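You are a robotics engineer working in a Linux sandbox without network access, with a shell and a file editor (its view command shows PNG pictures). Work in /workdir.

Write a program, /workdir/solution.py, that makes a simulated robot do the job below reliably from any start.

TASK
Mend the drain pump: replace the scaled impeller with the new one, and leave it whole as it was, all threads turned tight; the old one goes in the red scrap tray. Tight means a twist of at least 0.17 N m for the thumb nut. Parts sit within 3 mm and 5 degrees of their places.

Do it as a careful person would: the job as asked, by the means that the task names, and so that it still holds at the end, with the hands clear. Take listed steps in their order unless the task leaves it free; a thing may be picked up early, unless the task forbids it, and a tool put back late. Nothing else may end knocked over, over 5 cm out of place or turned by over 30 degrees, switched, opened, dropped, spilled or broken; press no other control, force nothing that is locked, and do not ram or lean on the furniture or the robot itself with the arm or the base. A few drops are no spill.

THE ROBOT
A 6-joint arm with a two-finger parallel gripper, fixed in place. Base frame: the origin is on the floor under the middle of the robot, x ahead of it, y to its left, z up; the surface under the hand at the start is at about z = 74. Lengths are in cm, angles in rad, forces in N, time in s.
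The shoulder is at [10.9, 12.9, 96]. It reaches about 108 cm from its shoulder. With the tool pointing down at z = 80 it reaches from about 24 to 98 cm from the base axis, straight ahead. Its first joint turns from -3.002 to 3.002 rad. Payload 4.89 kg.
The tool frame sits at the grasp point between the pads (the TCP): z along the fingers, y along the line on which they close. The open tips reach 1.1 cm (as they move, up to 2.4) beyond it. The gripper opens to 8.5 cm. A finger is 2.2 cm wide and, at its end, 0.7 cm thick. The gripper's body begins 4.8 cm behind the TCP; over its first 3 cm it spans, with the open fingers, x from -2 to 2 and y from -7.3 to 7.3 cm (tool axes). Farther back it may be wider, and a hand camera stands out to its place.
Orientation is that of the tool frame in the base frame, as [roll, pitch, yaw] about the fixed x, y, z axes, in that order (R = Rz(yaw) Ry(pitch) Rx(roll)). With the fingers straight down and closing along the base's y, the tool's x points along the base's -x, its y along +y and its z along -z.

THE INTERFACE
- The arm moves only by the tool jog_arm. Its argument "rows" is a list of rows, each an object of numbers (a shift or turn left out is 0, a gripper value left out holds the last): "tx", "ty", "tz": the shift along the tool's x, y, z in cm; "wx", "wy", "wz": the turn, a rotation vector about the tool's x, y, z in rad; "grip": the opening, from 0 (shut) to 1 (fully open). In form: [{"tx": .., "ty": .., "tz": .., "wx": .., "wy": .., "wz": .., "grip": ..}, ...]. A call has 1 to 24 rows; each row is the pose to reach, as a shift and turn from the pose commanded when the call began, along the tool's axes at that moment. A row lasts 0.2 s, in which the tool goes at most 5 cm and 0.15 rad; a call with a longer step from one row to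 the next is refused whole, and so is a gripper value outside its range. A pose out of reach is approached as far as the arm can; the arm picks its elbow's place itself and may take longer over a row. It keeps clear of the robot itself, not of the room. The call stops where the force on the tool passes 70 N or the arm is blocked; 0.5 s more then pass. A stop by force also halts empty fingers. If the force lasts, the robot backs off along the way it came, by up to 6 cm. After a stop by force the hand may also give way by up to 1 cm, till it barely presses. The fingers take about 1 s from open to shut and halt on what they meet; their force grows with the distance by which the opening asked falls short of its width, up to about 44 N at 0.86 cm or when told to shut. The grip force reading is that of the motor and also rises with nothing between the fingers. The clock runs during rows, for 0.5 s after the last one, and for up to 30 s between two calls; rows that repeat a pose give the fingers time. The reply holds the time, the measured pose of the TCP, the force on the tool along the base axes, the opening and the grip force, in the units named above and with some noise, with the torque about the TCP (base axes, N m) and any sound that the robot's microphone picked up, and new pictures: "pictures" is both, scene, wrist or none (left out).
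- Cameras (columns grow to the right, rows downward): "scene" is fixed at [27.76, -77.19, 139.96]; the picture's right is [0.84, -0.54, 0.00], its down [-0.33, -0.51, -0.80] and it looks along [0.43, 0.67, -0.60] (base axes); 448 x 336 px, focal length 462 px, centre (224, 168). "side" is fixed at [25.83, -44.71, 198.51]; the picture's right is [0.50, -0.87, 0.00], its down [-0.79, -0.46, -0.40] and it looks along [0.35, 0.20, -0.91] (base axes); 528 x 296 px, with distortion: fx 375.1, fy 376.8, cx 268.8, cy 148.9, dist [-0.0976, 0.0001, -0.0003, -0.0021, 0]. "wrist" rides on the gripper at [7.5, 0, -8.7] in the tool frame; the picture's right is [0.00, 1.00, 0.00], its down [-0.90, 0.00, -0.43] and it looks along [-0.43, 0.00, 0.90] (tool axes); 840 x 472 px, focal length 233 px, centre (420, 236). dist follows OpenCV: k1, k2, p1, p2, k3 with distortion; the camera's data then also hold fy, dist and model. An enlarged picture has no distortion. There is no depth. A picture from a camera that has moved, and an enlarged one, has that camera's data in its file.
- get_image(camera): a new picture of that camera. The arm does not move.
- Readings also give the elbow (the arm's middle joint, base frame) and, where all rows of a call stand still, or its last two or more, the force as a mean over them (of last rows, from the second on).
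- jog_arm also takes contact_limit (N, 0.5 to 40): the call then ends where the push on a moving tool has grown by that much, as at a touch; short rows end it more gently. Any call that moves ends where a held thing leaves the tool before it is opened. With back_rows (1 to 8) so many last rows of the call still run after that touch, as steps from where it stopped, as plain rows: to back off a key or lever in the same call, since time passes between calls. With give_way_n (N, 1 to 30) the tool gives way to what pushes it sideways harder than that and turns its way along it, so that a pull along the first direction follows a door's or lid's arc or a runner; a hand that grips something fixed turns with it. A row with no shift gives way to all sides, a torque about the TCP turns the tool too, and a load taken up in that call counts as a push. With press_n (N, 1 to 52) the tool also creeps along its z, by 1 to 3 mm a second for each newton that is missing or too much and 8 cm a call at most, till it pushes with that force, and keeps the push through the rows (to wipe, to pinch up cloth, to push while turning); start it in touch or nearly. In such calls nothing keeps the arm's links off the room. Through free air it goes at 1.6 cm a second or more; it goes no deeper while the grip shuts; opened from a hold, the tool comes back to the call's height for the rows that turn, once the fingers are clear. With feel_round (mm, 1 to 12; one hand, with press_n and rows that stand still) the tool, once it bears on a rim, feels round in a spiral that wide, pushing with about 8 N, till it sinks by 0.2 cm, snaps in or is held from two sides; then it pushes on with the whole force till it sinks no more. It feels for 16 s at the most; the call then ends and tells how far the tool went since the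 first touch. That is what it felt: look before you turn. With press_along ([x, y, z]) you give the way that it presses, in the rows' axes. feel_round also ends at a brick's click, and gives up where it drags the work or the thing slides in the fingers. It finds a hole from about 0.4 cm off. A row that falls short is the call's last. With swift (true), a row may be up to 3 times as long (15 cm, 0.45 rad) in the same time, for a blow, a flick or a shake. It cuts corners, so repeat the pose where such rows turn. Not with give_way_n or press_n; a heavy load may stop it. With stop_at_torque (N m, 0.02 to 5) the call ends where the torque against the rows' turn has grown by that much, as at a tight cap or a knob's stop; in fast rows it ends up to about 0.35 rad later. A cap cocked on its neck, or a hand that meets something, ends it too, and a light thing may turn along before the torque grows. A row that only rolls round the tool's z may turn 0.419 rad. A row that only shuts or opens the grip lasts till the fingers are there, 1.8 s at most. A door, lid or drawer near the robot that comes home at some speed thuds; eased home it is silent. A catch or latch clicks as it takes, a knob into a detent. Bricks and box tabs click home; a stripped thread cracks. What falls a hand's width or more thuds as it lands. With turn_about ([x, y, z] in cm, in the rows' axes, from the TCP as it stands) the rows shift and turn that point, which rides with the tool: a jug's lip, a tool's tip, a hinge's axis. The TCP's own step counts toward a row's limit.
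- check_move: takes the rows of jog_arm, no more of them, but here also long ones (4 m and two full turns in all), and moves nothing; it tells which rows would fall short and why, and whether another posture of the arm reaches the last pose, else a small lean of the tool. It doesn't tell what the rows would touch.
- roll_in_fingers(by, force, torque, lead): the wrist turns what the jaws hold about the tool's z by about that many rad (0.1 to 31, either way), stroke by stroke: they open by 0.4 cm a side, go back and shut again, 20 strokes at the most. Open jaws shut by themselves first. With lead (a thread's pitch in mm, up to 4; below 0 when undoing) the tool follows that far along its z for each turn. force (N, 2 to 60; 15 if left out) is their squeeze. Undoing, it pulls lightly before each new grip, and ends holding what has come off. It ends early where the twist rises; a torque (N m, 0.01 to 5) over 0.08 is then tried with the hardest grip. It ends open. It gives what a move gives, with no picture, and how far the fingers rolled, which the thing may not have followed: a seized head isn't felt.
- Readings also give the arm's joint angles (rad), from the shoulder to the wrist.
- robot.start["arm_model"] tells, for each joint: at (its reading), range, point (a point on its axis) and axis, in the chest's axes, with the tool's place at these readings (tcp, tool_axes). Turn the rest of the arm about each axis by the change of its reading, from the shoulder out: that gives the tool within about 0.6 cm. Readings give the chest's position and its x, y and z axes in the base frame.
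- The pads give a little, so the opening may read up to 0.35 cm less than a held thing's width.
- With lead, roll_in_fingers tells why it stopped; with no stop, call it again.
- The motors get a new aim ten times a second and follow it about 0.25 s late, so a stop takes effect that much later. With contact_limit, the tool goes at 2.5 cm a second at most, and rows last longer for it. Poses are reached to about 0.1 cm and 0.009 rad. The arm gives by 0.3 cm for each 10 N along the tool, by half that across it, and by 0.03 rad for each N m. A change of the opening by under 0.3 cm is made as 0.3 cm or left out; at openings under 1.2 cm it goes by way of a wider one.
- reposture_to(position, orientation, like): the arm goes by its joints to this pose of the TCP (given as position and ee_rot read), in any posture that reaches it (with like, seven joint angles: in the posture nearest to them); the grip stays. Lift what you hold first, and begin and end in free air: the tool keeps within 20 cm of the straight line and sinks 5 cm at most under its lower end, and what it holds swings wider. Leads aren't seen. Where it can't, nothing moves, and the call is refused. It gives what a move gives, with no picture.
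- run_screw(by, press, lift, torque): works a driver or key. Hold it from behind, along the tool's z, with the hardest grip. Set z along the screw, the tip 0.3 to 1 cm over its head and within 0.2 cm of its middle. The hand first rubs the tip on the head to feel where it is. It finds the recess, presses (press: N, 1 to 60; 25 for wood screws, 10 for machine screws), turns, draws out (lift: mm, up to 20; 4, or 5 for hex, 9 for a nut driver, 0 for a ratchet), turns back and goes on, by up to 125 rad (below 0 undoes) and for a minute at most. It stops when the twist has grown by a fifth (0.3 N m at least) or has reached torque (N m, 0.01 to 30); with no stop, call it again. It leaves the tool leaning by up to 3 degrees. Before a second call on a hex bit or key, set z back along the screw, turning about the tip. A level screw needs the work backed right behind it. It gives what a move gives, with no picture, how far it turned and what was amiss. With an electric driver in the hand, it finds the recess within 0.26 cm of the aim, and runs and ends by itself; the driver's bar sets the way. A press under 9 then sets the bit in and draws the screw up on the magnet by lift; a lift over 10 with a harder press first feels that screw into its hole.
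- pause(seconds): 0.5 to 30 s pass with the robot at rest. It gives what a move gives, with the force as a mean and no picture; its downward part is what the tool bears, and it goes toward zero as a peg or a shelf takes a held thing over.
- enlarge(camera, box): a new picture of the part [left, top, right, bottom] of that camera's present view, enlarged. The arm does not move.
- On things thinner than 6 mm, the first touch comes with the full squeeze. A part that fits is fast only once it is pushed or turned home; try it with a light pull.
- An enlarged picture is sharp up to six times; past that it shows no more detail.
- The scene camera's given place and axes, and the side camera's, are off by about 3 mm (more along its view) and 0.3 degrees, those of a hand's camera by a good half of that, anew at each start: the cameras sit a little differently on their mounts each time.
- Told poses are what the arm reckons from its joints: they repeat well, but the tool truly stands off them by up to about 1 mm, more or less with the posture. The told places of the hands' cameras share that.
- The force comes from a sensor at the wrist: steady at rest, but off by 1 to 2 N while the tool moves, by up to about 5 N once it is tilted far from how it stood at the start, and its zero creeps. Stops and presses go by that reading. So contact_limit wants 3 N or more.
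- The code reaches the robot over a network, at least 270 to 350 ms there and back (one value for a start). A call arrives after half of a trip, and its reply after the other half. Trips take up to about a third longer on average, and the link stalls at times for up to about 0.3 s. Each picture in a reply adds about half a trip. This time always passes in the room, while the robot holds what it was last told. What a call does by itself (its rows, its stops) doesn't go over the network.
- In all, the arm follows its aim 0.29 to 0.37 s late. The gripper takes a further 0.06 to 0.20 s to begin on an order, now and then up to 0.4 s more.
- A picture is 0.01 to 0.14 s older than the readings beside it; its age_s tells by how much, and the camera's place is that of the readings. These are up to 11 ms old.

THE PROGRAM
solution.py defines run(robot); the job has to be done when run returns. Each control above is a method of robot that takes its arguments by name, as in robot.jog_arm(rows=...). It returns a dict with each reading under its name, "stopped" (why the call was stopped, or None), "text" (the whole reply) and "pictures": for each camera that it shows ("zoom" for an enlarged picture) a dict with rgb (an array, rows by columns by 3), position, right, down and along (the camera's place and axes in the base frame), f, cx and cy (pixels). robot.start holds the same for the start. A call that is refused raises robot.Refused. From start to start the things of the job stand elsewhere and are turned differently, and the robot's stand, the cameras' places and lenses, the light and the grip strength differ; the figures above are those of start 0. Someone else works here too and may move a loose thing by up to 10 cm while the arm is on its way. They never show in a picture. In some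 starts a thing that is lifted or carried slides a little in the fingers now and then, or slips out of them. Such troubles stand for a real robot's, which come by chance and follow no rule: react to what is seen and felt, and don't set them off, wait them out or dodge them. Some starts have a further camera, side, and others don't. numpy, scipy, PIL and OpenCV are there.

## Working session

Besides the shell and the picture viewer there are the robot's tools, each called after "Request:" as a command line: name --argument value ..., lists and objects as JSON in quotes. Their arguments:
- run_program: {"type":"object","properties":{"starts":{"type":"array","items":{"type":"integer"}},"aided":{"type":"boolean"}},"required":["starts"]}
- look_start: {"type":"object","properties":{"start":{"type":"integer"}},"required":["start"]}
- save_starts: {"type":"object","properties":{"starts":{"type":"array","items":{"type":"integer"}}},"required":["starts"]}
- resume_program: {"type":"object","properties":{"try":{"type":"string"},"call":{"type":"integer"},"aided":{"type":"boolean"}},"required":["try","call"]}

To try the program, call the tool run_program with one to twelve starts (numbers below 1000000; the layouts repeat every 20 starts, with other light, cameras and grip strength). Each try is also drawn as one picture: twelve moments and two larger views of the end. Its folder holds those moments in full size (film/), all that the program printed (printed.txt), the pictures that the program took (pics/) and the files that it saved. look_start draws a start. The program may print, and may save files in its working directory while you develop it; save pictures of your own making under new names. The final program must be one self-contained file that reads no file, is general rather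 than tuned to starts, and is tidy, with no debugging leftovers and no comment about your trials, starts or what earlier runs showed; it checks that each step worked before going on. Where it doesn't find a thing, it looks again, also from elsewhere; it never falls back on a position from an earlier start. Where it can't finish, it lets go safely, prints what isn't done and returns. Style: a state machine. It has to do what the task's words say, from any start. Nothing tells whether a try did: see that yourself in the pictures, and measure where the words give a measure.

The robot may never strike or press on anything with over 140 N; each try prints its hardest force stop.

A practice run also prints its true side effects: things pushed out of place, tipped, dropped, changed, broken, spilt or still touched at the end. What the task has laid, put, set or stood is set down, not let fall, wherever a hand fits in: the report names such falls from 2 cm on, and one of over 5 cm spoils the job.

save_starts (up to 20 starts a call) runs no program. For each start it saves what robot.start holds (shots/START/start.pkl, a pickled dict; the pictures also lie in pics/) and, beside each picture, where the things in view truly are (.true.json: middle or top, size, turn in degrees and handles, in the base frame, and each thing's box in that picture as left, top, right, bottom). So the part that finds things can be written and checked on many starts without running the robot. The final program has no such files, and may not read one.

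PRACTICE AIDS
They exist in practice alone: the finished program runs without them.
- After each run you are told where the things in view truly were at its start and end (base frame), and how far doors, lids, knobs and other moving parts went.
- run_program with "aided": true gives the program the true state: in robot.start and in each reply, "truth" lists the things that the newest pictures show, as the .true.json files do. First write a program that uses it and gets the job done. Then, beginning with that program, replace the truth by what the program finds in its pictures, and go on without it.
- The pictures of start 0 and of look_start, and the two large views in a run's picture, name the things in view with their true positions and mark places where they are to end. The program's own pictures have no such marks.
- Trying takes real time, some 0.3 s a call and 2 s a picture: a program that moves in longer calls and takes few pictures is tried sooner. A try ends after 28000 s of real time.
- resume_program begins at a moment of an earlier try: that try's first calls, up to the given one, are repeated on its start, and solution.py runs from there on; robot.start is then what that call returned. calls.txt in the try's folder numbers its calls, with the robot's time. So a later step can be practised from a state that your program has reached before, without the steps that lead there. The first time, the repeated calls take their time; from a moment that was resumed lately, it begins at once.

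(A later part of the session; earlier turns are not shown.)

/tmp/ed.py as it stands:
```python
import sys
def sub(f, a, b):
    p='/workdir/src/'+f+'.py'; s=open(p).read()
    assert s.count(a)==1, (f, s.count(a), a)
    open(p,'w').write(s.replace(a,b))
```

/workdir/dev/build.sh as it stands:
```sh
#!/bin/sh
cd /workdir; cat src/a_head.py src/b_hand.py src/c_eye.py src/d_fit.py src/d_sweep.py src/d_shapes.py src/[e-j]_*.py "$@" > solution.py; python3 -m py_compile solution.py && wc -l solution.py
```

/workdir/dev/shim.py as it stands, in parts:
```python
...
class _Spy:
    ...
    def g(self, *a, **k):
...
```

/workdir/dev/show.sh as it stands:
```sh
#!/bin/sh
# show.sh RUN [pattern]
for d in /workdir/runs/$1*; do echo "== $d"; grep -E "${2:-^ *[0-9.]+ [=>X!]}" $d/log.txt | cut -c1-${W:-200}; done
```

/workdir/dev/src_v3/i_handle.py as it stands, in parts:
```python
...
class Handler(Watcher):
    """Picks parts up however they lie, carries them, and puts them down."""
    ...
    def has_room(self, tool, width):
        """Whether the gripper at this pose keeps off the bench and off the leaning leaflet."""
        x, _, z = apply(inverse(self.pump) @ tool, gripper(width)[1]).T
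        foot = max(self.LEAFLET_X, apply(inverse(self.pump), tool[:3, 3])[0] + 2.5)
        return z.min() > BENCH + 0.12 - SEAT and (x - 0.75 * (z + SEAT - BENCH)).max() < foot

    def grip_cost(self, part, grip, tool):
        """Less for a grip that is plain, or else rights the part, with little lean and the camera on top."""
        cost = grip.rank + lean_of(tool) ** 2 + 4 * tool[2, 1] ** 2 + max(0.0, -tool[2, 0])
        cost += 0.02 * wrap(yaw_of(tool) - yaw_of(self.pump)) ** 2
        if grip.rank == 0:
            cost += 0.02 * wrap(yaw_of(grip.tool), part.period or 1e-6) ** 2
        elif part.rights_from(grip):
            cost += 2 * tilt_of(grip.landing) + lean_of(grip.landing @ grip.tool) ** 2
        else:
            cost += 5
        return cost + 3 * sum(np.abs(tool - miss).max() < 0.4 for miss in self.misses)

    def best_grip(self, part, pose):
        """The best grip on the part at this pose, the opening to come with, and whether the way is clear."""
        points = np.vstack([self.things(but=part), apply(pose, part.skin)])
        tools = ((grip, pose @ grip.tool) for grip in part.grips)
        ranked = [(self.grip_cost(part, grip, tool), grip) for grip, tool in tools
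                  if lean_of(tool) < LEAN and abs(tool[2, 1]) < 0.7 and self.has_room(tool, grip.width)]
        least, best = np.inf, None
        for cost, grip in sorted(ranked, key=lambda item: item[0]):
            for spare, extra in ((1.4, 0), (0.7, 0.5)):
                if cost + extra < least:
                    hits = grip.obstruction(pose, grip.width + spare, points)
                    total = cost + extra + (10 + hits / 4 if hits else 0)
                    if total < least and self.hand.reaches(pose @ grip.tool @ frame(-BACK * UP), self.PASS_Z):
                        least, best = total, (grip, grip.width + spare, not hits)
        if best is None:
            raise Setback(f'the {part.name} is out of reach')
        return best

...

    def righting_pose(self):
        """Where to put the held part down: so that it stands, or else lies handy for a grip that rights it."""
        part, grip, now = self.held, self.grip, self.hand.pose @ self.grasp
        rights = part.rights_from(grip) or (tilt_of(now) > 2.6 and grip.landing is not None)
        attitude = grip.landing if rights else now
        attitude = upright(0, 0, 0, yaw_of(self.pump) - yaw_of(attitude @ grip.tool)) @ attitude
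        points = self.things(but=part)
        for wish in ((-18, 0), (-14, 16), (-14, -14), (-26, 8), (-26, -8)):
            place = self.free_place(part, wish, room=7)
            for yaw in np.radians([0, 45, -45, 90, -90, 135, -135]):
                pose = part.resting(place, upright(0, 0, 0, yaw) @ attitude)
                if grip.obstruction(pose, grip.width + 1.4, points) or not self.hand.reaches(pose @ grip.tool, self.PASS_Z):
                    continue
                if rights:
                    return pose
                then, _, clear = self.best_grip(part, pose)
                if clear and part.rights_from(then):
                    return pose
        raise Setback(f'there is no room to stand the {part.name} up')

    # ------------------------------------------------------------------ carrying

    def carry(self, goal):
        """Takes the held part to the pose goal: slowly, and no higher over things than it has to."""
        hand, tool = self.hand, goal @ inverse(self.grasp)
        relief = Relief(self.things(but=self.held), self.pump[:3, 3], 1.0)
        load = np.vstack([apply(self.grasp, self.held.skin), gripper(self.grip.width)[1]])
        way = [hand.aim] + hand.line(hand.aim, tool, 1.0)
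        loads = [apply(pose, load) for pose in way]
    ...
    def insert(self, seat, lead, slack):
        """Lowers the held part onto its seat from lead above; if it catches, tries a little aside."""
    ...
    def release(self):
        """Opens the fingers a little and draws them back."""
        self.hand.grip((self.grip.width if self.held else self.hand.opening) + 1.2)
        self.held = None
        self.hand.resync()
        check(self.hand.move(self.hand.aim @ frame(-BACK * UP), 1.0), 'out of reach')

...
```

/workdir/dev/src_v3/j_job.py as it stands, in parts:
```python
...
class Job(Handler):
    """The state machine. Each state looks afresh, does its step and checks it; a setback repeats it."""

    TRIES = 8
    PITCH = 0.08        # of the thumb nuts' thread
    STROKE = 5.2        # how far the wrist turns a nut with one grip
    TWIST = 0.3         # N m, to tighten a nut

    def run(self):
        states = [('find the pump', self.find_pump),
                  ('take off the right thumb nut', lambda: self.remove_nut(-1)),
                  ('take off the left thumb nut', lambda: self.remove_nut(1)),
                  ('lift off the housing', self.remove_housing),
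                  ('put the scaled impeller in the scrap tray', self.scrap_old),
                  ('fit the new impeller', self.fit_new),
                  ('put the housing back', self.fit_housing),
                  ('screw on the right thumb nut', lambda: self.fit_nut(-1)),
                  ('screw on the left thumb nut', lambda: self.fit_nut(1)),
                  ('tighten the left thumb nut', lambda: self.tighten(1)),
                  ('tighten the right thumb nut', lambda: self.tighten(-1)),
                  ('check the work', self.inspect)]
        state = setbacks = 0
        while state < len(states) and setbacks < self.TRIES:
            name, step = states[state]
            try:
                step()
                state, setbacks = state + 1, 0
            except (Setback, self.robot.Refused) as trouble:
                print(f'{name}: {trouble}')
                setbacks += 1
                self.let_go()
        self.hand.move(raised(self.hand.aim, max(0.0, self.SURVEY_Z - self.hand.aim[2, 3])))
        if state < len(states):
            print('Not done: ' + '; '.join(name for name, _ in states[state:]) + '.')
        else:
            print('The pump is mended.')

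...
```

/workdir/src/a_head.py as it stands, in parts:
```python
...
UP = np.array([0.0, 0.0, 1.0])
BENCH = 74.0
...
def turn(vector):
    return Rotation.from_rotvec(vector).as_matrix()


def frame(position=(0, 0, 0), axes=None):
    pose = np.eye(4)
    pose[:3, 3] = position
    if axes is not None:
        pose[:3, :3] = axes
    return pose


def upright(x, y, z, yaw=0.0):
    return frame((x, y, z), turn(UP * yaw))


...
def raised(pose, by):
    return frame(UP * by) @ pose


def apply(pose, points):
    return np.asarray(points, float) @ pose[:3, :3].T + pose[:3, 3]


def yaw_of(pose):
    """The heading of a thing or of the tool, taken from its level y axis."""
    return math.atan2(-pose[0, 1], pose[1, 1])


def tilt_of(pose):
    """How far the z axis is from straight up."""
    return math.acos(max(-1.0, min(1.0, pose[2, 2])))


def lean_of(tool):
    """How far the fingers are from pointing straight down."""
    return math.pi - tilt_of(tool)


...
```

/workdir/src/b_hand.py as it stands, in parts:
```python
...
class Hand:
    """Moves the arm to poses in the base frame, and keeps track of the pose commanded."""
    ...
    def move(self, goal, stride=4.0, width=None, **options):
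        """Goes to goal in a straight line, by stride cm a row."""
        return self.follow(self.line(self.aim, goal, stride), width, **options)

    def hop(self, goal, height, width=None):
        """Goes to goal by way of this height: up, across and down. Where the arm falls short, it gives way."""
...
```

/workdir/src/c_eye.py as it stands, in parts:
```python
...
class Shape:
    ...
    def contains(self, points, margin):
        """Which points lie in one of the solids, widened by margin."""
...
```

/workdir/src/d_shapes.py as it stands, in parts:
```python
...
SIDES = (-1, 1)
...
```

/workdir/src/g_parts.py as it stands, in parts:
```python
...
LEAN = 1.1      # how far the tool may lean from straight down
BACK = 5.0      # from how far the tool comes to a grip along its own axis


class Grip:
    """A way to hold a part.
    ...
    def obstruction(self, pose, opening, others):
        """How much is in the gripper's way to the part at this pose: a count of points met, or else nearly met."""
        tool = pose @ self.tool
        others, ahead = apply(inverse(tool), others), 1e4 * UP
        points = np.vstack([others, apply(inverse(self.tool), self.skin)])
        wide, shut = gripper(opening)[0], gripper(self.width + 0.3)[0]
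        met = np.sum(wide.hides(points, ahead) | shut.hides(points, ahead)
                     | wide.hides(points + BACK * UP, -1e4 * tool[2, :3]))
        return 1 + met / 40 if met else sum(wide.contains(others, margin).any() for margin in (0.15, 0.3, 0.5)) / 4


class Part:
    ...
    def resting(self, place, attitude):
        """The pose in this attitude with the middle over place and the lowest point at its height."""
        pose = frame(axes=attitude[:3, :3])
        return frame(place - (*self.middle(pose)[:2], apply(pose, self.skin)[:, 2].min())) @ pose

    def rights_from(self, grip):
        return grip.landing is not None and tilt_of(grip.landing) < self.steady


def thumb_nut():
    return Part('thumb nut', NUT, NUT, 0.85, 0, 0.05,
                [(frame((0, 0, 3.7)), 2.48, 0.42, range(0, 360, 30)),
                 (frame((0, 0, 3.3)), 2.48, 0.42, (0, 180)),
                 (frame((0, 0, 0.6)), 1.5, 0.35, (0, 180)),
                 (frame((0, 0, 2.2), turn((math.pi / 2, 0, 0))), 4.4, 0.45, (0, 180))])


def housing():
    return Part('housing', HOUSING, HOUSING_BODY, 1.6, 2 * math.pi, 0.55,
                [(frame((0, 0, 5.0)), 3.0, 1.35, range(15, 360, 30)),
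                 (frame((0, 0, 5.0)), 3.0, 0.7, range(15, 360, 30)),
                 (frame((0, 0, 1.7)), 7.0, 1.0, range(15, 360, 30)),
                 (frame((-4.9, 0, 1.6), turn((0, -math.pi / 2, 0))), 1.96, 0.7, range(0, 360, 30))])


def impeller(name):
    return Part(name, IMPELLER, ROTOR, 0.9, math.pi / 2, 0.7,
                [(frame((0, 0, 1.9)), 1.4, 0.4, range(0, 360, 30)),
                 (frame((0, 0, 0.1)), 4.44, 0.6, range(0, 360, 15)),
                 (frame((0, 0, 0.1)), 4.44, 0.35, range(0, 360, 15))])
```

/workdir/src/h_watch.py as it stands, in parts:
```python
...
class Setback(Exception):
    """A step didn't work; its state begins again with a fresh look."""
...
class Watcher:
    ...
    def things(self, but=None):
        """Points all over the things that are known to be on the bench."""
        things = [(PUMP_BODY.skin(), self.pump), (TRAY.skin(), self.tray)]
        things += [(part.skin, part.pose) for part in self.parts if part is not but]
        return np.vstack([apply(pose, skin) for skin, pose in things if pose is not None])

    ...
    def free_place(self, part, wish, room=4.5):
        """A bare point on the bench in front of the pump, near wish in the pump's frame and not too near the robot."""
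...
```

```bash
cd /workdir && cat > /tmp/e2.py <<'E'
import sys; sys.path.insert(0,'/tmp')
from ed import sub
sub('g_parts', '''        """How much is in the gripper's way to the part at this pose: a count of points met, or else nearly met."""
''', '''        """A cost for what is in the gripper's way to the part at this pose; over CLEAR if it would touch."""
''')
sub('g_parts', '''        return 1 + met / 40 if met else sum(wide.contains(others, margin).any() for margin in (0.15, 0.3, 0.5)) / 4
''', '''        return 10 + met / 4 if met else sum(0.7 * wide.contains(others, margin).any() for margin in (0.15, 0.3, 0.5))
''')
sub('g_parts', '''BACK = 5.0      # from how far the tool comes to a grip along its own axis
''', '''BACK = 5.0      # from how far the tool comes to a grip along its own axis
CLEAR = 1.5     # the most obstruction that still leaves the fingers some room
''')
sub('i_handle', '''        else:
            cost += 5
''', '''        else:
            cost += 4 + (math.pi if grip.landing is None else tilt_of(grip.landing))
''')
sub('i_handle', '''        points = np.vstack([self.things(but=part), apply(pose, part.skin)])
''', '''        others = self.things(but=part)
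''')
sub('i_handle', '''                    hits = grip.obstruction(pose, grip.width + spare, points)
                    total = cost + extra + (10 + hits / 4 if hits else 0)
                    if total < least and self.hand.reaches(pose @ grip.tool @ frame(-BACK * UP), self.PASS_Z):
                        least, best = total, (grip, grip.width + spare, not hits)
''', '''                    obstruction = grip.obstruction(pose, grip.width + spare, others)
                    total = cost + extra + obstruction
                    if total < least and self.hand.reaches(pose @ grip.tool @ frame(-BACK * UP), self.PASS_Z):
                        least, best = total, (grip, grip.width + spare, obstruction < CLEAR)
''')
s=open('/workdir/src/i_handle.py').read()
a=s.index('    def righting_pose(self'); b=s.index('    # ------------------------------------------------------------------ carrying')
s=s[:a]+'''    def stagings(self, attitude):
        """Poses in which the held part can be put down on the bench, tilted as in attitude."""
        part, grip, others = self.held, self.grip, self.things(but=self.held)
        attitude = upright(0, 0, 0, yaw_of(self.pump) - yaw_of(attitude @ grip.tool)) @ attitude
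        for wish in ((-18, 0), (-14, 16), (-14, -14), (-26, 8), (-26, -8)):
            place = self.free_place(part, wish, room=7)
            for yaw in np.radians([0, 45, -45, 90, -90, 135, -135]):
                pose = part.resting(place, upright(0, 0, 0, yaw) @ attitude)
                tool = pose @ grip.tool
                if (self.has_room(tool, grip.width) and not grip.obstruction(pose, grip.width + 1.4, others)
                        and self.hand.reaches(tool, self.PASS_Z)):
                    yield pose

    def righting_pose(self):
        """Where to put the held part down: so that it stands, or lies handy for a grip that rights it, or tips over."""
        part, grip, now = self.held, self.grip, self.hand.pose @ self.grasp
        if not part.rights_from(grip) and any(lean_of(now @ then.tool) < LEAN and part.rights_from(then) for then in part.grips):
            for pose in self.stagings(now):
                with contextlib.suppress(Setback):
                    then, _, clear = self.best_grip(part, pose)
                    if clear and part.rights_from(then):
                        return pose
        for pose in self.stagings(now if grip.landing is None else grip.landing):
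            return pose
        raise Setback(f'there is no room to stand the {part.name} up')

'''+s[b:]
open('/workdir/src/i_handle.py','w').write(s)
sub('i_handle', "1.0), 'out of reach')", "1.0), Hand.SHORT)")
sub('j_job', "    TRIES = 8\n", "    TRIES = 12\n")
sub('j_job', "        self.hand.move(raised(self.hand.aim, max(0.0, self.SURVEY_Z - self.hand.aim[2, 3])))\n", "        self.hand.hop(raised(self.hand.aim, max(0.0, self.SURVEY_Z - self.hand.aim[2, 3])), BENCH)\n")
E
python3 /tmp/e2.py && dev/build.sh dev/shim.py && cat > /tmp/t4.py <<'E'
import sys,time; sys.path.insert(0,'/workdir/dev')
from lib import *
class H:
    shoulder=np.array([-60.,0,96])
    def reaches(s,*a): return True
h=Handler.__new__(Handler); h.hand=H(); h.pump=upright(0,0,80); h.tray=upright(0,15,74.4); h.misses=[]
h.nuts={s:thumb_nut() for s in SIDES}; h.housing,h.old,h.new=housing(),impeller('o'),impeller('n'); h.parts=[h.housing,*h.nuts.values(),h.old,h.new]
def show(part,pose,tag):
    t=time.time(); g,o,c=h.best_grip(part,pose)
    print(f"{tag:28s} rank={g.rank:.1f} w={g.width} open={o:.1f} clear={c} lean={math.degrees(lean_of(pose@g.tool)):.0f} yaw={math.degrees(yaw_of(pose@g.tool)):.0f} slope={(pose@g.tool)[2,1]:.2f} land={g.landing is not None and round(math.degrees(tilt_of(g.landing)))} rights={part.rights_from(g)} {time.time()-t:.1f}s")
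h.housing.pose=h.pump; h.old.pose=raised(h.pump,0.3)
show(h.housing,h.pump,'housing on pump'); h.housing.pose=upright(-14,0,74)
show(h.old,h.old.pose,'old on pump'); h.housing.pose=None
for part,tilts in ((h.nuts[1],(0,80,180)),(h.housing,(0,64,124,180)),(h.new,(0,133,180))):
    for tilt in tilts:
        for yaw in (0,90,180):
            pose=part.resting(np.array([-16,0,74.]),upright(0,0,0,math.radians(yaw))@frame(axes=turn((0,math.radians(tilt),0))))
            show(part,pose,f'{part.name} t={tilt} y={yaw}')
for x,y in ((0,0),(0.9,1.2),(2,1.4),(2.2,0)):
    show(h.old,upright(x,15+y,74.4),f'tray {x} {y}')
E
python3 /tmp/t4.py
```

```text
1493 solution.py
housing on pump              rank=0.0 w=3.0 open=4.4 clear=True lean=0 yaw=15 slope=0.00 land=0 rights=True 0.2s
old on pump                  rank=0.0 w=1.4 open=2.8 clear=True lean=0 yaw=-0 slope=0.00 land=0 rights=True 0.3s
thumb nut t=0 y=0            rank=0.0 w=2.48 open=3.9 clear=True lean=0 yaw=-0 slope=0.00 land=0 rights=True 0.1s
thumb nut t=0 y=90           rank=0.0 w=2.48 open=3.9 clear=True lean=0 yaw=-0 slope=0.00 land=0 rights=True 0.1s
thumb nut t=0 y=180          rank=0.0 w=2.48 open=3.9 clear=True lean=0 yaw=-0 slope=0.00 land=0 rights=True 0.1s
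thumb nut t=80 y=0           rank=1.0 w=2.48 open=3.9 clear=True lean=35 yaw=-0 slope=0.00 land=0 rights=True 0.2s
thumb nut t=80 y=90          rank=1.0 w=2.48 open=3.9 clear=True lean=42 yaw=90 slope=0.00 land=0 rights=True 0.1s
thumb nut t=80 y=180         rank=1.0 w=2.48 open=3.9 clear=True lean=42 yaw=180 slope=0.00 land=0 rights=True 0.1s
thumb nut t=180 y=0          rank=1.1 w=2.48 open=3.9 clear=True lean=30 yaw=-0 slope=0.00 land=101 rights=False 0.1s
thumb nut t=180 y=90         rank=1.1 w=2.48 open=3.9 clear=True lean=30 yaw=90 slope=0.00 land=101 rights=False 0.1s
thumb nut t=180 y=180        rank=1.1 w=2.48 open=3.9 clear=True lean=30 yaw=-0 slope=0.00 land=101 rights=False 0.1s
housing t=0 y=0              rank=0.0 w=3.0 open=4.4 clear=True lean=0 yaw=15 slope=0.00 land=0 rights=True 0.1s
housing t=0 y=90             rank=0.0 w=3.0 open=4.4 clear=True lean=0 yaw=45 slope=0.00 land=0 rights=True 0.1s
housing t=0 y=180            rank=0.0 w=3.0 open=4.4 clear=True lean=0 yaw=-75 slope=0.00 land=0 rights=True 0.1s
housing t=64 y=0             rank=1.0 w=3.0 open=4.4 clear=True lean=36 yaw=7 slope=0.23 land=0 rights=True 0.1s
housing t=64 y=90            rank=1.0 w=3.0 open=4.4 clear=True lean=36 yaw=83 slope=-0.23 land=0 rights=True 0.1s
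housing t=64 y=180           rank=1.0 w=3.0 open=4.4 clear=True lean=36 yaw=173 slope=-0.23 land=0 rights=True 0.1s
housing t=124 y=0            rank=1.3 w=1.96 open=3.4 clear=True lean=56 yaw=-0 slope=0.00 land=14 rights=True 0.1s
housing t=124 y=90           rank=1.3 w=1.96 open=3.4 clear=True lean=56 yaw=90 slope=0.00 land=14 rights=True 0.1s
housing t=124 y=180          rank=1.3 w=1.96 open=3.4 clear=True lean=56 yaw=180 slope=0.00 land=14 rights=True 0.1s
housing t=180 y=0            rank=1.3 w=1.96 open=3.4 clear=True lean=30 yaw=-0 slope=0.00 land=87 rights=False 2.6s
housing t=180 y=90           rank=1.2 w=7.0 open=8.4 clear=True lean=22 yaw=-45 slope=0.00 land=99 rights=False 3.0s
housing t=180 y=180          rank=1.2 w=7.0 open=8.4 clear=True lean=22 yaw=45 slope=0.00 land=99 rights=False 4.1s
n t=0 y=0                    rank=0.0 w=1.4 open=2.8 clear=True lean=0 yaw=-0 slope=0.00 land=0 rights=True 0.1s
n t=0 y=90                   rank=0.0 w=1.4 open=2.8 clear=True lean=0 yaw=-0 slope=0.00 land=0 rights=True 0.1s
n t=0 y=180                  rank=0.0 w=1.4 open=2.8 clear=True lean=0 yaw=-0 slope=0.00 land=0 rights=True 0.1s
n t=133 y=0                  rank=1.2 w=4.44 open=5.8 clear=True lean=50 yaw=-0 slope=0.00 land=38 rights=True 0.2s
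n t=133 y=90                 rank=1.1 w=4.44 open=5.8 clear=True lean=58 yaw=90 slope=0.00 land=39 rights=True 0.1s
n t=133 y=180                rank=1.1 w=4.44 open=5.8 clear=True lean=58 yaw=180 slope=0.00 land=39 rights=True 0.1s
n t=180 y=0                  rank=1.1 w=4.44 open=5.8 clear=True lean=30 yaw=-0 slope=0.00 land=101 rights=False 0.2s
n t=180 y=90                 rank=1.1 w=4.44 open=5.8 clear=True lean=30 yaw=-0 slope=0.00 land=101 rights=False 0.1s
n t=180 y=180                rank=1.1 w=4.44 open=5.8 clear=True lean=30 yaw=-0 slope=0.00 land=101 rights=False 0.1s
tray 0 0                     rank=0.0 w=1.4 open=2.8 clear=True lean=0 yaw=-0 slope=0.00 land=0 rights=True 0.1s
tray 0.9 1.2                 rank=0.0 w=1.4 open=2.8 clear=True lean=0 yaw=90 slope=0.00 land=0 rights=True 0.7s
tray 2 1.4                   rank=0.0 w=1.4 open=2.1 clear=True lean=0 yaw=90 slope=0.00 land=0 rights=True 8.7s
tray 2.2 0                   rank=0.0 w=1.4 open=2.8 clear=True lean=0 yaw=-0 slope=0.00 land=0 rights=True 0.1s
```

```bash
cd /workdir && cat > /tmp/e3.py <<'E'
import sys; sys.path.insert(0,'/tmp')
from ed import sub
sub('g_parts', '''                 (frame((0, 0, 0.6)), 1.5, 0.35, (0, 180)),
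                 (frame((0, 0, 2.2), turn((math.pi / 2, 0, 0))), 4.4, 0.45, (0, 180))])
''', '''                 (frame((0, 0, 2.2), turn((math.pi / 2, 0, 0))), 4.4, 0.45, (0, 180)),
                 (frame((0, 0, 0.6)), 1.5, 0.35, (0, 180))])
''')
sub('g_parts', '''        self.grips = [Grip(self.skin, place @ upright(0, 0, 0, heading), width, bite, swing, 0.1 * n + (n > 0 or swing != 0))
''', '''        self.grips = [Grip(self.skin, place @ upright(0, 0, 0, heading), width, bite, swing,
                           1 + 0.15 * n ** 2 if n or swing else 0)
''')
sub('g_parts', '''that the fingers close across, the width there, the bite, and the headings round that axis.
''', '''that the fingers close across, the width there, the bite, and the headings round that axis; the
    surest comes first.
''')
E
python3 /tmp/e3.py && python3 /tmp/t4.py | grep -E "t=(124|133|180)" && dev/build.sh dev/shim.py dev/drop2.py
```

```text
thumb nut t=180 y=0          rank=1.1 w=2.48 open=3.9 clear=True lean=30 yaw=-0 slope=0.00 land=101 rights=False 0.1s
thumb nut t=180 y=90         rank=1.1 w=2.48 open=3.9 clear=True lean=30 yaw=90 slope=0.00 land=101 rights=False 0.1s
thumb nut t=180 y=180        rank=1.1 w=2.48 open=3.9 clear=True lean=30 yaw=-0 slope=0.00 land=101 rights=False 0.1s
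housing t=124 y=0            rank=1.1 w=3.0 open=4.4 clear=True lean=37 yaw=-9 slope=0.21 land=27 rights=True 0.1s
housing t=124 y=90           rank=1.1 w=3.0 open=4.4 clear=True lean=37 yaw=81 slope=0.21 land=27 rights=True 0.1s
housing t=124 y=180          rank=1.1 w=3.0 open=4.4 clear=True lean=37 yaw=171 slope=0.21 land=27 rights=True 0.1s
housing t=180 y=0            rank=1.6 w=7.0 open=8.4 clear=True lean=22 yaw=-45 slope=0.00 land=99 rights=False 9.2s
housing t=180 y=90           rank=1.6 w=7.0 open=8.4 clear=True lean=22 yaw=-45 slope=0.00 land=99 rights=False 9.8s
housing t=180 y=180          rank=1.6 w=7.0 open=8.4 clear=True lean=22 yaw=45 slope=0.00 land=99 rights=False 10.5s
n t=133 y=0                  rank=1.6 w=4.44 open=5.8 clear=True lean=50 yaw=-0 slope=0.00 land=38 rights=True 0.4s
n t=133 y=90                 rank=1.1 w=4.44 open=5.8 clear=True lean=58 yaw=90 slope=0.00 land=39 rights=True 0.1s
n t=133 y=180                rank=1.1 w=4.44 open=5.8 clear=True lean=58 yaw=180 slope=0.00 land=39 rights=True 0.1s
n t=180 y=0                  rank=1.1 w=4.44 open=5.8 clear=True lean=30 yaw=-0 slope=0.00 land=101 rights=False 0.2s
n t=180 y=90                 rank=1.1 w=4.44 open=5.8 clear=True lean=30 yaw=-0 slope=0.00 land=101 rights=False 0.1s
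n t=180 y=180                rank=1.1 w=4.44 open=5.8 clear=True lean=30 yaw=-0 slope=0.00 land=101 rights=False 0.1s
1527 solution.py
```

Request:
run_program --starts '[1,2,3,4,8,10,12,13]' --aided true

```text
start 1: the program ran to its end; ended at 1197 s after 654 calls; force stops 0; side effects: none; picture: runs/024_start1/film.png
truly, at the start (base frame, cm): new impeller middle [31.4, 42.0, 75.2], turned -160.0 degrees; pump housing middle [19.0, 51.1, 83.0], turned 0.0 degrees; thumb nut middle [13.8, 52.3, 82.8], turned 0.0 degrees; thumb nut middle [24.2, 52.3, 82.8], turned 0.0 degrees; scaled impeller middle [19.0, 52.3, 81.5], turned 0.0 degrees; scrap tray top [4.1, 50.9, 74.4], turned -99.0 degrees; red scrap tray middle [4.1, 50.9, 75.5], turned -99.0 degrees; drain pump leaflet middle [7.6, 71.7, 87.3], turned 4.0 degrees
truly, at the end (base frame, cm): new impeller middle [19.0, 52.3, 81.5], turned 179.0 degrees; pump housing middle [19.0, 51.1, 83.0], turned 0.0 degrees; thumb nut middle [13.8, 52.3, 82.8], turned 82.0 degrees; thumb nut middle [24.2, 52.3, 82.8], turned 86.0 degrees; scaled impeller middle [4.2, 51.1, 75.6], turned 3.0 degrees; scrap tray top [4.1, 50.9, 74.4], turned -99.0 degrees; drain pump leaflet middle [7.6, 71.7, 87.3], turned 4.0 degrees; red scrap tray middle [4.1, 50.9, 75.5], turned -99.0 degrees; rubber diaphragm middle [49.2, 50.9, 75.1], turned -180.0 degrees; rubber diaphragm middle [49.2, 55.5, 75.1], turned -180.0 degrees; rubber diaphragm middle [49.2, 46.3, 75.1], turned -180.0 degrees; flow limiter middle [49.2, 60.8, 75.6], turned -180.0 degrees; brass hose union middle [49.2, 66.0, 77.2], turned -180.0 degrees; grey seal tray middle [52.2, 55.8, 74.7], turned 0.0 degrees; steel plunger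 middle [55.8, 53.3, 76.1], turned -180.0 degrees; steel plunger middle [55.8, 48.3, 76.1], turned -180.0 degrees
put the scaled impeller in the scrap tray: the move was stopped: test drop
fit the new impeller: the move was stopped: test drop
put the housing back: the housing is not where it was
The pump is mended.
real 986

start 2: the program ran to its end; ended at 1251 s after 627 calls; force stops 0; side effects: none; picture: runs/024_start2/film.png
truly, at the start (base frame, cm): new impeller middle [32.5, 45.1, 75.2], turned -154.0 degrees; pump housing middle [19.0, 51.1, 83.0], turned 0.0 degrees; thumb nut middle [13.8, 52.3, 82.8], turned 0.0 degrees; thumb nut middle [24.2, 52.3, 82.8], turned 0.0 degrees; scaled impeller middle [19.0, 52.3, 81.5], turned 0.0 degrees; scrap tray top [2.0, 53.3, 74.4], turned 0.0 degrees; red scrap tray middle [2.0, 53.3, 75.5], turned 0.0 degrees; drain pump leaflet middle [5.6, 75.7, 87.3], turned -10.0 degrees
truly, at the end (base frame, cm): new impeller middle [19.0, 52.3, 81.5], turned -167.0 degrees; pump housing middle [19.0, 51.2, 83.0], turned 0.0 degrees; thumb nut middle [13.8, 52.3, 82.8], turned 74.0 degrees; thumb nut middle [24.2, 52.3, 82.8], turned 87.0 degrees; scaled impeller middle [2.2, 53.0, 75.6], turned -1.0 degrees; scrap tray top [2.0, 53.3, 74.4], turned 0.0 degrees; red scrap tray middle [2.0, 53.3, 75.5], turned 0.0 degrees; drain pump leaflet middle [5.6, 75.7, 87.3], turned -10.0 degrees; rubber diaphragm middle [49.2, 50.9, 75.1], turned -180.0 degrees; rubber diaphragm middle [49.2, 55.5, 75.1], turned -180.0 degrees; rubber diaphragm middle [49.2, 46.3, 75.1], turned -180.0 degrees; flow limiter middle [49.2, 60.8, 75.6], turned -180.0 degrees; brass hose union middle [49.2, 66.0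, 77.2], turned -180.0 degrees; grey seal tray middle [52.2, 55.8, 74.7], turned 0.0 degrees; steel plunger middle [55.8, 53.3, 76.1], turned -180.0 degrees; steel plunger middle [55.8, 48.3, 76.1], turned -180.0 degrees
lift off the housing: the move was stopped: test drop
put the housing back: the housing is not seen in the fingers
screw on the right thumb nut: the move was stopped: test drop
screw on the left thumb nut: the move was stopped: stopped in row 6: the held thing left the tool; the commanded pose is now the measured one
The pump is mended.
real 1039

start 3: the program ran to its end; ended at 1487 s after 817 calls; force stops 0; side effects: none; picture: runs/024_start3/film.png
truly, at the start (base frame, cm): new impeller middle [53.5, -48.4, 75.2], turned 169.0 degrees; pump housing middle [56.1, -29.0, 83.0], turned -90.0 degrees; thumb nut middle [57.3, -23.8, 82.8], turned -90.0 degrees; thumb nut middle [57.3, -34.2, 82.8], turned -90.0 degrees; scaled impeller middle [57.3, -29.0, 81.5], turned -90.0 degrees; scrap tray top [55.9, -14.3, 74.4], turned 112.0 degrees; red scrap tray middle [55.9, -14.3, 75.5], turned 112.0 degrees; drain pump leaflet middle [78.0, -17.3, 87.3], turned -93.0 degrees
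truly, at the end (base frame, cm): new impeller middle [57.3, -29.0, 81.5], turned -180.0 degrees; pump housing middle [56.1, -29.0, 83.0], turned -90.0 degrees; thumb nut middle [57.3, -23.8, 82.8], turned -167.0 degrees; thumb nut middle [57.3, -34.2, 82.8], turned 18.0 degrees; scaled impeller middle [55.9, -14.3, 75.6], turned 0.0 degrees; scrap tray top [56.0, -14.1, 74.4], turned 112.0 degrees; drain pump leaflet middle [78.0, -17.3, 87.3], turned -93.0 degrees; red scrap tray middle [56.0, -14.1, 75.5], turned 112.0 degrees; rubber diaphragm middle [55.9, -59.2, 75.1], turned 90.0 degrees; rubber diaphragm middle [60.5, -59.2, 75.1], turned 90.0 degrees; rubber diaphragm middle [51.3, -59.2, 75.1], turned 90.0 degrees; flow limiter middle [65.8, -59.2, 75.6], turned 90.0 degrees; brass hose union middle [71.0, -59.2, 77.2], turned 90.0 degrees; grey seal tray middle [60.8, -62.2, 74.7], turned -90.0 degrees; steel plunger middle [58.3, -65.8, 76.1], turned 90.0 degrees; steel plunger middle [53.3, -65.8, 76.1], turned 90.0 degrees
take off the left thumb nut: the move was stopped: test drop
take off the left thumb nut: the thumb nut is not seen in the fingers
take off the left thumb nut: the move was stopped: stopped in row 1: the held thing left the tool; the commanded pose is now the measured one
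put the scaled impeller in the scrap tray: the move was stopped: test drop
fit the new impeller: the move was stopped: test drop
put the housing back: the housing is not seen in the fingers
screw on the right thumb nut: the move was stopped: stopped in row 5: the held thing left the tool; the commanded pose is now the measured one
The pump is mended.
real 1212

start 4: the program ran to its end; ended at 1130 s after 597 calls; force stops 0; side effects: none; picture: runs/024_start4/film.png
truly, at the start (base frame, cm): new impeller middle [56.9, -45.6, 75.2], turned -88.0 degrees; pump housing middle [56.1, -29.0, 83.0], turned -90.0 degrees; thumb nut middle [57.3, -23.8, 82.8], turned -90.0 degrees; thumb nut middle [57.3, -34.2, 82.8], turned -90.0 degrees; scaled impeller middle [57.3, -29.0, 81.5], turned -90.0 degrees; scrap tray top [58.3, -12.0, 74.4], turned -90.0 degrees
truly, at the end (base frame, cm): new impeller middle [57.3, -29.0, 81.5], turned -91.0 degrees; pump housing middle [56.2, -29.0, 83.0], turned -90.0 degrees; thumb nut middle [57.3, -23.8, 82.8], turned 8.0 degrees; thumb nut middle [57.3, -34.2, 82.8], turned 15.0 degrees; scaled impeller middle [58.0, -12.1, 75.6], turned -92.0 degrees; scrap tray top [58.3, -12.0, 74.4], turned -90.0 degrees; red scrap tray middle [58.3, -12.0, 75.5], turned -90.0 degrees; drain pump leaflet middle [81.9, -18.3, 87.3], turned -93.0 degrees; rubber diaphragm middle [55.9, -59.2, 75.1], turned 90.0 degrees; rubber diaphragm middle [60.5, -59.2, 75.1], turned 90.0 degrees; rubber diaphragm middle [51.3, -59.2, 75.1], turned 90.0 degrees; flow limiter middle [65.8, -59.2, 75.6], turned 90.0 degrees; brass hose union middle [71.0, -59.2, 77.2], turned 90.0 degrees; grey seal tray middle [60.8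, -62.2, 74.7], turned -90.0 degrees; steel plunger middle [58.3, -65.8, 76.1], turned 90.0 degrees; steel plunger middle [53.3, -65.8, 76.1], turned 90.0 degrees
lift off the housing: the move was stopped: test drop
put the scaled impeller in the scrap tray: the move was stopped: test drop
The pump is mended.
real 920

start 8: the program ran to its end; ended at 1390 s after 708 calls; force stops 0; side effects: none; picture: runs/024_start8/film.png
truly, at the start (base frame, cm): new impeller middle [45.1, -26.6, 75.2], turned -140.0 degrees; pump housing middle [56.1, -29.0, 83.0], turned -90.0 degrees; thumb nut middle [57.3, -23.8, 82.8], turned -90.0 degrees; thumb nut middle [57.3, -34.2, 82.8], turned -90.0 degrees; scaled impeller middle [57.3, -29.0, 81.5], turned -90.0 degrees; scrap tray top [55.4, -15.6, 74.4], turned 5.0 degrees; red scrap tray middle [55.4, -15.6, 75.5], turned 5.0 degrees; rubber diaphragm middle [51.3, -59.2, 75.1], turned 90.0 degrees; drain pump leaflet middle [77.7, -24.9, 87.3], turned -102.0 degrees; rubber diaphragm middle [55.9, -59.2, 75.1], turned 90.0 degrees
truly, at the end (base frame, cm): new impeller middle [57.3, -29.0, 81.5], turned 179.0 degrees; pump housing middle [56.2, -29.0, 83.0], turned -90.0 degrees; thumb nut middle [57.3, -23.8, 82.8], turned 6.0 degrees; thumb nut middle [57.3, -34.2, 82.8], turned 19.0 degrees; scaled impeller middle [55.2, -15.8, 75.6], turned -93.0 degrees; scrap tray top [55.4, -15.6, 74.4], turned 5.0 degrees; drain pump leaflet middle [77.7, -24.9, 87.3], turned -102.0 degrees; red scrap tray middle [55.4, -15.6, 75.5], turned 5.0 degrees; rubber diaphragm middle [55.9, -59.2, 75.1], turned 90.0 degrees; rubber diaphragm middle [60.5, -59.2, 75.1], turned 90.0 degrees; rubber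 diaphragm middle [51.3, -59.2, 75.1], turned 90.0 degrees; flow limiter middle [65.8, -59.2, 75.6], turned 90.0 degrees; brass hose union middle [71.0, -59.2, 77.2], turned 90.0 degrees; grey seal tray middle [60.8, -62.2, 74.7], turned -90.0 degrees; steel plunger middle [58.3, -65.8, 76.1], turned 90.0 degrees; steel plunger middle [53.3, -65.8, 76.1], turned 90.0 degrees
lift off the housing: the move was stopped: test drop
fit the new impeller: the move was stopped: test drop
The pump is mended.
real 1109

start 10: the program ran to its end; ended at 1175 s after 606 calls; force stops 0; side effects: none; picture: runs/024_start10/film.png
truly, at the start (base frame, cm): new impeller middle [68.7, -37.1, 75.2], turned 65.0 degrees; pump housing middle [56.1, -24.0, 83.0], turned -90.0 degrees; thumb nut middle [57.3, -18.8, 82.8], turned -90.0 degrees; thumb nut middle [57.3, -29.2, 82.8], turned -90.0 degrees; scaled impeller middle [57.3, -24.0, 81.5], turned -90.0 degrees; scrap tray top [55.9, -9.2, 74.4], turned -61.0 degrees; red scrap tray middle [55.9, -9.2, 75.5], turned -61.0 degrees; drain pump leaflet middle [87.5, -21.5, 87.3], turned -88.0 degrees; rubber diaphragm middle [60.5, -54.2, 75.1], turned 90.0 degrees; rubber diaphragm middle [55.9, -54.2, 75.1], turned 90.0 degrees; flow limiter middle [65.8, -54.2, 75.6], turned 90.0 degrees; brass hose union middle [71.0, -54.2, 77.2], turned 90.0 degrees; rubber diaphragm middle [51.3, -54.2, 75.1], turned 90.0 degrees
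truly, at the end (base frame, cm): new impeller middle [57.3, -24.0, 81.5], turned 89.0 degrees; pump housing middle [56.2, -24.0, 83.0], turned -90.0 degrees; thumb nut middle [57.3, -18.8, 82.8], turned 119.0 degrees; thumb nut middle [57.3, -29.2, 82.8], turned 17.0 degrees; scaled impeller middle [55.9, -9.2, 75.6], turned -90.0 degrees; scrap tray top [55.9, -9.2, 74.4], turned -61.0 degrees; red scrap tray middle [55.9, -9.2, 75.5], turned -61.0 degrees; drain pump leaflet middle [87.5, -21.5, 87.3], turned -88.0 degrees; rubber diaphragm middle [55.9, -54.2, 75.1], turned 90.0 degrees; rubber diaphragm middle [60.5, -54.2, 75.1], turned 90.0 degrees; rubber diaphragm middle [51.3, -54.2, 75.1], turned 90.0 degrees; flow limiter middle [65.8, -54.2, 75.6], turned 90.0 degrees; brass hose union middle [71.0, -54.2, 77.2], turned 90.0 degrees; grey seal tray middle [60.8, -57.2, 74.7], turned -90.0 degrees; steel plunger middle [58.3, -60.8, 76.1], turned 90.0 degrees; steel plunger middle [53.3, -60.8, 76.1], turned 90.0 degrees
take off the left thumb nut: the move was stopped: test drop
fit the new impeller: the move was stopped: test drop
The pump is mended.
real 931

start 12: the program ran to its end; ended at 1534 s after 823 calls; force stops 0; side effects: none; picture: runs/024_start12/film.png
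truly, at the start (base frame, cm): new impeller middle [52.5, -50.8, 75.2], turned -110.0 degrees; pump housing middle [66.1, -34.0, 83.0], turned -90.0 degrees; thumb nut middle [67.3, -28.8, 82.8], turned -90.0 degrees; thumb nut middle [67.3, -39.2, 82.8], turned -90.0 degrees; scrap tray top [68.3, -17.0, 74.4], turned -90.0 degrees; red scrap tray middle [68.3, -17.0, 75.5], turned -90.0 degrees; drain pump leaflet middle [87.0, -29.8, 87.3], turned -97.0 degrees
truly, at the end (base frame, cm): new impeller middle [67.3, -34.0, 81.5], turned -90.0 degrees; pump housing middle [66.2, -33.9, 83.0], turned -90.0 degrees; thumb nut middle [67.3, -28.8, 82.8], turned -36.0 degrees; thumb nut middle [67.3, -39.2, 82.8], turned 76.0 degrees; scaled impeller middle [68.1, -17.1, 75.6], turned -98.0 degrees; scrap tray top [68.3, -17.0, 74.4], turned -90.0 degrees; drain pump leaflet middle [87.0, -29.8, 87.3], turned -97.0 degrees; red scrap tray middle [68.3, -17.0, 75.5], turned -90.0 degrees; rubber diaphragm middle [65.9, -64.2, 75.1], turned 90.0 degrees; rubber diaphragm middle [70.5, -64.2, 75.1], turned 90.0 degrees; rubber diaphragm middle [61.3, -64.2, 75.1], turned 90.0 degrees; flow limiter middle [75.8, -64.2, 75.6], turned 90.0 degrees; brass hose union middle [81.0, -64.2, 77.2], turned 90.0 degrees; grey seal tray middle [70.8, -67.2, 74.7], turned -90.0 degrees; steel plunger middle [68.3, -70.8, 76.1], turned 90.0 degrees; steel plunger middle [63.3, -70.8, 76.1], turned 90.0 degrees
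lift off the housing: the move was stopped: test drop
fit the new impeller: the new impeller is not where it was
fit the new impeller: the move was stopped: test drop
screw on the right thumb nut: the move was stopped: test drop
screw on the left thumb nut: the move was stopped: test drop
screw on the left thumb nut: the thumb nut is not in the fingers
The pump is mended.
real 1192

start 13: the program ran to its end; ended at 1326 s after 702 calls; force stops 0; side effects: none; picture: runs/024_start13/film.png
truly, at the start (base frame, cm): new impeller middle [61.8, 25.9, 75.2], turned 164.0 degrees; pump housing middle [56.1, 41.0, 83.0], turned -90.0 degrees; thumb nut middle [57.3, 46.2, 82.8], turned -90.0 degrees; thumb nut middle [57.3, 35.8, 82.8], turned -90.0 degrees; scaled impeller middle [57.3, 41.0, 81.5], turned -90.0 degrees; scrap tray top [58.3, 58.0, 74.4], turned -90.0 degrees
truly, at the end (base frame, cm): new impeller middle [57.3, 41.0, 81.5], turned -91.0 degrees; pump housing middle [56.1, 41.0, 83.0], turned -90.0 degrees; thumb nut middle [57.3, 46.2, 82.8], turned -66.0 degrees; thumb nut middle [57.3, 35.8, 82.8], turned 143.0 degrees; scaled impeller middle [58.0, 57.9, 75.6], turned -90.0 degrees; scrap tray top [58.3, 58.0, 74.4], turned -90.0 degrees; drain pump leaflet middle [80.8, 40.6, 87.3], turned -92.0 degrees; red scrap tray middle [58.3, 58.0, 75.5], turned -90.0 degrees; rubber diaphragm middle [55.9, 10.8, 75.1], turned 90.0 degrees; rubber diaphragm middle [60.5, 10.8, 75.1], turned 90.0 degrees; rubber diaphragm middle [51.3, 10.8, 75.1], turned 90.0 degrees; flow limiter middle [65.8, 10.8, 75.6], turned 90.0 degrees; brass hose union middle [71.0, 10.8, 77.2], turned 90.0 degrees; grey seal tray middle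 [60.8, 7.8, 74.7], turned -90.0 degrees; steel plunger middle [58.3, 4.2, 76.1], turned 90.0 degrees; steel plunger middle [53.3, 4.2, 76.1], turned 90.0 degrees
fit the new impeller: the move was stopped: test drop
screw on the right thumb nut: the thumb nut is not where it was
screw on the right thumb nut: the move was stopped: test drop
The pump is mended.
real 1044
```

```bash
cd /workdir && ls runs | tail -9 && for s in 1 2 3; do echo "#### $s"; W=200 dev/show.sh 024_start$s | grep -v -E "take_stock" | grep -B4 -A7 -E "X (recognise|look_in_hand)" | grep -v "^--" | cut -c1-190; done
```

```text
023_start1
024_start1
024_start10
024_start12
024_start13
024_start2
024_start3
024_start4
024_start8
#### 1
 580.5 ! #322 jog_ 4 {'press_n': 25, 'feel_round': 3} p=[19.07, 52.12, 84.21] q6=-0.497 F=[-0.66, 0.06, 6.08] Tz=0.0 o=1.4 the tool went since the first touch: [0.04, -0.1, -0.01] | stopped 
 587.1 = height_on #327 new impeller h=0.07 q=0.71 err=[ 0.05 -0.09  0.07] dyaw=0.2 tilt=0.0/0
 587.1 > fit_housing [] #327
 600.0 = best_grip #338 housing rank=0.0 w=3.0 open=4.4 clear=True lean=0 slope=0.00 land=0
 605.4 X recognise: the housing is not where it was q=0.11 s=[0.69, 0.66, 0.54]
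 605.4 > let_go [] #340
 609.3 > fit_housing [] #342
 611.2 ! #344 jog_ 3  p=[17.39, 35.41, 98.57] q6=-0.941 F=[0.3, 0.6, 0.0] Tz=-0.02 o=5.66 out of reach, approached as far as the arm can: row 3 (row 3: the arm would meet the robot's body; s
 639.4 = find_pose #363 housing clue=[-16.9   1.6   3. ] q=0.31 at=[-13.1   1.6   5.3] err=[ 3.39 11.43  1.87] dyaw=-54.9 tilt=135.1/0 22s
 670.1 = find_pose #372 housing clue=[-16.4   4.2   0.9] q=0.37 at=[-12.7   5.4   6.4] err=[-2.19 11.83  2.59] dyaw=16.8 tilt=115.9/0 15s
 699.0 = find_pose #383 housing clue=[-20.    1.2   2.1] q=0.78 at=[-23.    4.    3.1] err=[-0.   -0.04  0.06] dyaw=0.1 tilt=0.2/0 18s
 699.0 = best_grip #408 housing rank=1.0 w=3.0 open=4.4 clear=True lean=8 slope=0.00 land=0
 474.5 = lower #246 [ 0.9 16.9  0.4] 0.43
 478.0 = recognise #249 scaled impeller q=0.76 at=[ 0.8 16.9  1.5] err=[0.05 0.11 0.  ] dyaw=-0.3 tilt=0.0/0
 478.0 > fit_new [] #249
 491.7 = best_grip #260 new impeller rank=0.0 w=1.4 open=2.8 clear=True lean=0 slope=0.00 land=0
 498.1 X recognise: the new impeller is not where it was q=0.07 s=[0.65, 0.59, 0.54]
 498.1 > let_go [] #262
 502.4 > fit_new [] #264
 531.4 = find_pose #283 new impeller clue=[-14.9 -16.8   1.1] q=0.15 at=[-16.8 -14.8   2.5] err=[ 3.9  -4.88  1.31] dyaw=22.9 tilt=92.9/0 12s
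 552.4 = find_pose #292 new impeller clue=[-16.4 -17.4   0.9] q=0.14 at=[-15.3 -19.4   2.2] err=[ 5.39 -9.47  1.02] dyaw=20.5 tilt=101.6/0 7s
 572.7 = find_pose #301 new impeller clue=[-19.4 -11.4   0.9] q=0.80 at=[-20.7  -9.8   1.1] err=[-0.01  0.14 -0.03] dyaw=0.1 tilt=0.1/0 6s
 572.7 = best_grip #302 new impeller rank=0.0 w=1.4 open=2.8 clear=True lean=0 slope=0.00 land=0
 584.4 = recognise #304 new impeller q=0.8 at=[-20.8  -9.8   1.1] err=[-0.03  0.11  0.  ] dyaw=0.9 tilt=0.0/0
 751.6 = lower #423 [-0.  0.  6.] 6.0
 757.5 = height_on #428 housing h=-0.03 q=0.75 err=[-0.07 -0.09 -0.  ] dyaw=0.6 tilt=0.0/0
 757.5 > fit_nut [-1] #428
 770.6 = best_grip #439 thumb nut rank=0.0 w=2.48 open=3.9 clear=True lean=0 slope=0.00 land=0
 776.1 X recognise: the thumb nut is not where it was q=0.07 s=[0.6, 0.57, 0.53]
 776.1 > let_go [] #441
 780.1 > fit_nut [-1] #443
 809.5 = find_pose #462 thumb nut clue=[-12.1  -9.    2.2] q=0.14 at=[-10.1  -6.9   2.5] err=[8.43 1.9  1.45] dyaw=0.0 tilt=120.0/80 9s
 833.9 = find_pose #471 thumb nut clue=[-11.6  -9.6   1.5] q=0.14 at=[ -9.9 -11.4   1.7] err=[ 8.72 -2.6   0.56] dyaw=0.0 tilt=96.0/80 9s
 857.7 = find_pose #480 thumb nut clue=[-17.6  -9.6   0.9] q=0.68 at=[-18.6  -8.8   1.1] err=[-0.07 -0.08  0.01] dyaw=0.0 tilt=79.8/80 13s
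 857.7 = best_grip #481 thumb nut rank=1.0 w=2.48 open=3.9 clear=True lean=42 slope=0.00 land=0
 874.6 = recognise #483 thumb nut q=0.72 at=[-18.7  -8.8   1.1] err=[-0.12 -0.1   0.01] dyaw=0.0 tilt=79.8/80
#### 2
 557.1 = height_on #297 new impeller h=0.04 q=0.71 err=[-0.09  0.02  0.04] dyaw=1.2 tilt=0.0/2
 557.1 > fit_housing [] #297
 570.7 = best_grip #308 housing rank=0.0 w=3.0 open=4.4 clear=True lean=0 slope=0.00 land=0
 576.2 = recognise #310 housing q=0.75 at=[-14.   0.   3.] err=[-0.15  0.03  0.03] dyaw=-0.2 tilt=0.0/0
 595.5 X look_in_hand: the housing is not seen in the fingers q=0.3 s=[0.21, 0.19, 0.19]
 595.5 > let_go [] #322
 604.1 ! TEST DROP housing at [-15.9   0.1   9. ]
 608.3 > fit_housing [] #327
 636.7 = find_pose #346 housing clue=[-14.   0.   3.] q=0.18 at=[-17.9  -0.9   2.4] err=[-1.8   2.31 -1.14] dyaw=104.2 tilt=149.8/0 21s
 666.6 = find_pose #355 housing clue=[-12.8   1.2   0.9] q=0.31 at=[-10.7  -1.9   2.4] err=[-0.76 10.27 -1.21] dyaw=30.2 tilt=128.7/0 15s
 696.2 = find_pose #366 housing clue=[-20.    2.4   0.9] q=0.78 at=[-19.3  -1.5   3. ] err=[-0.09  0.01  0.02] dyaw=-0.3 tilt=0.1/0 17s
 696.2 = best_grip #367 housing rank=0.0 w=3.0 open=4.4 clear=True lean=0 slope=0.00 land=0
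#### 3
 315.8 = find_pose #150 thumb nut clue=[-3.8  5.4  1.5] q=0.65 at=[-3.   5.6  2.3] err=[-0.05 -0.06 -0.01] dyaw=0.0 tilt=80.5/80 9s
 315.8 = best_grip #182 thumb nut rank=2.3 w=1.5 open=2.9 clear=False lean=25 slope=0.00 land=88
 358.0 = recognise #184 thumb nut q=0.66 at=[-3.1  5.6  2.3] err=[-0.11 -0.08 -0.01] dyaw=0.0 tilt=80.5/80
 374.1 = righting_pose #196 at=[-18.    0.    1.2] tilt=88 lean=17
 382.2 X look_in_hand: the thumb nut is not seen in the fingers q=0.37 s=[0.51, 0.51, 0.49]
 382.2 > let_go [] #200
 391.8 > remove_nut [1] #206
 422.0 = find_pose #225 thumb nut clue=[-18.2  -1.8   0.9] q=0.69 at=[-19.2  -1.1   1.1] err=[-0.06 -0.03 -0.04] dyaw=0.0 tilt=80.8/80 12s
 422.0 = best_grip #227 thumb nut rank=1.0 w=2.48 open=3.9 clear=True lean=36 slope=0.00 land=0
 438.9 = recognise #229 thumb nut q=0.65 at=[-19.2  -1.1   1.1] err=[-0.06 -0.   -0.04] dyaw=0.0 tilt=80.8/80
 454.9 = righting_pose #241 at=[-18.    0.    2.2] tilt=0 lean=45
 461.0 = look_in_hand #245 thumb nut q=0.72 slid=[-0.08 -0.05  0.02] [ 0.7 -0.8  0.1] err=[-0.03 -0.02 -0.  ] dyaw=0.0 tilt=0.9/0
 895.0 = height_on #518 new impeller h=0.07 q=0.71 err=[-0.06 -0.04  0.07] dyaw=0.6 tilt=0.0/1
 895.0 > fit_housing [] #518
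 908.0 = best_grip #529 housing rank=0.0 w=3.0 open=4.4 clear=True lean=0 slope=0.00 land=0
 914.1 = recognise #531 housing q=0.76 at=[-14.   0.   3.] err=[-0.08  0.01  0.03] dyaw=0.1 tilt=0.0/0
 934.2 X look_in_hand: the housing is not seen in the fingers q=0.26 s=[0.19, 0.18, 0.17]
 934.2 > let_go [] #544
 939.6 ! TEST DROP housing at [-1.8  0.  15.5]
 943.3 > fit_housing [] #549
 970.3 = find_pose #568 housing clue=[-11.   -1.8   0.9] q=0.77 at=[-13.3  -0.1   3. ] err=[-0.07 -0.01  0.01] dyaw=-0.4 tilt=0.1/0 22s
 970.3 = best_grip #569 housing rank=0.0 w=3.0 open=4.4 clear=True lean=0 slope=0.00 land=0
 994.5 = recognise #571 housing q=0.77 at=[-13.3  -0.1   3. ] err=[-0.09 -0.02  0.03] dyaw=-0.4 tilt=0.0/0
1013.3 = look_in_hand #583 housing q=0.78 slid=[-0.03 -0.06 -0.04] [-0.1  0.3 -0.2] err=[-0.04 -0.11  0.01] dyaw=-0.2 tilt=0.3/0
```

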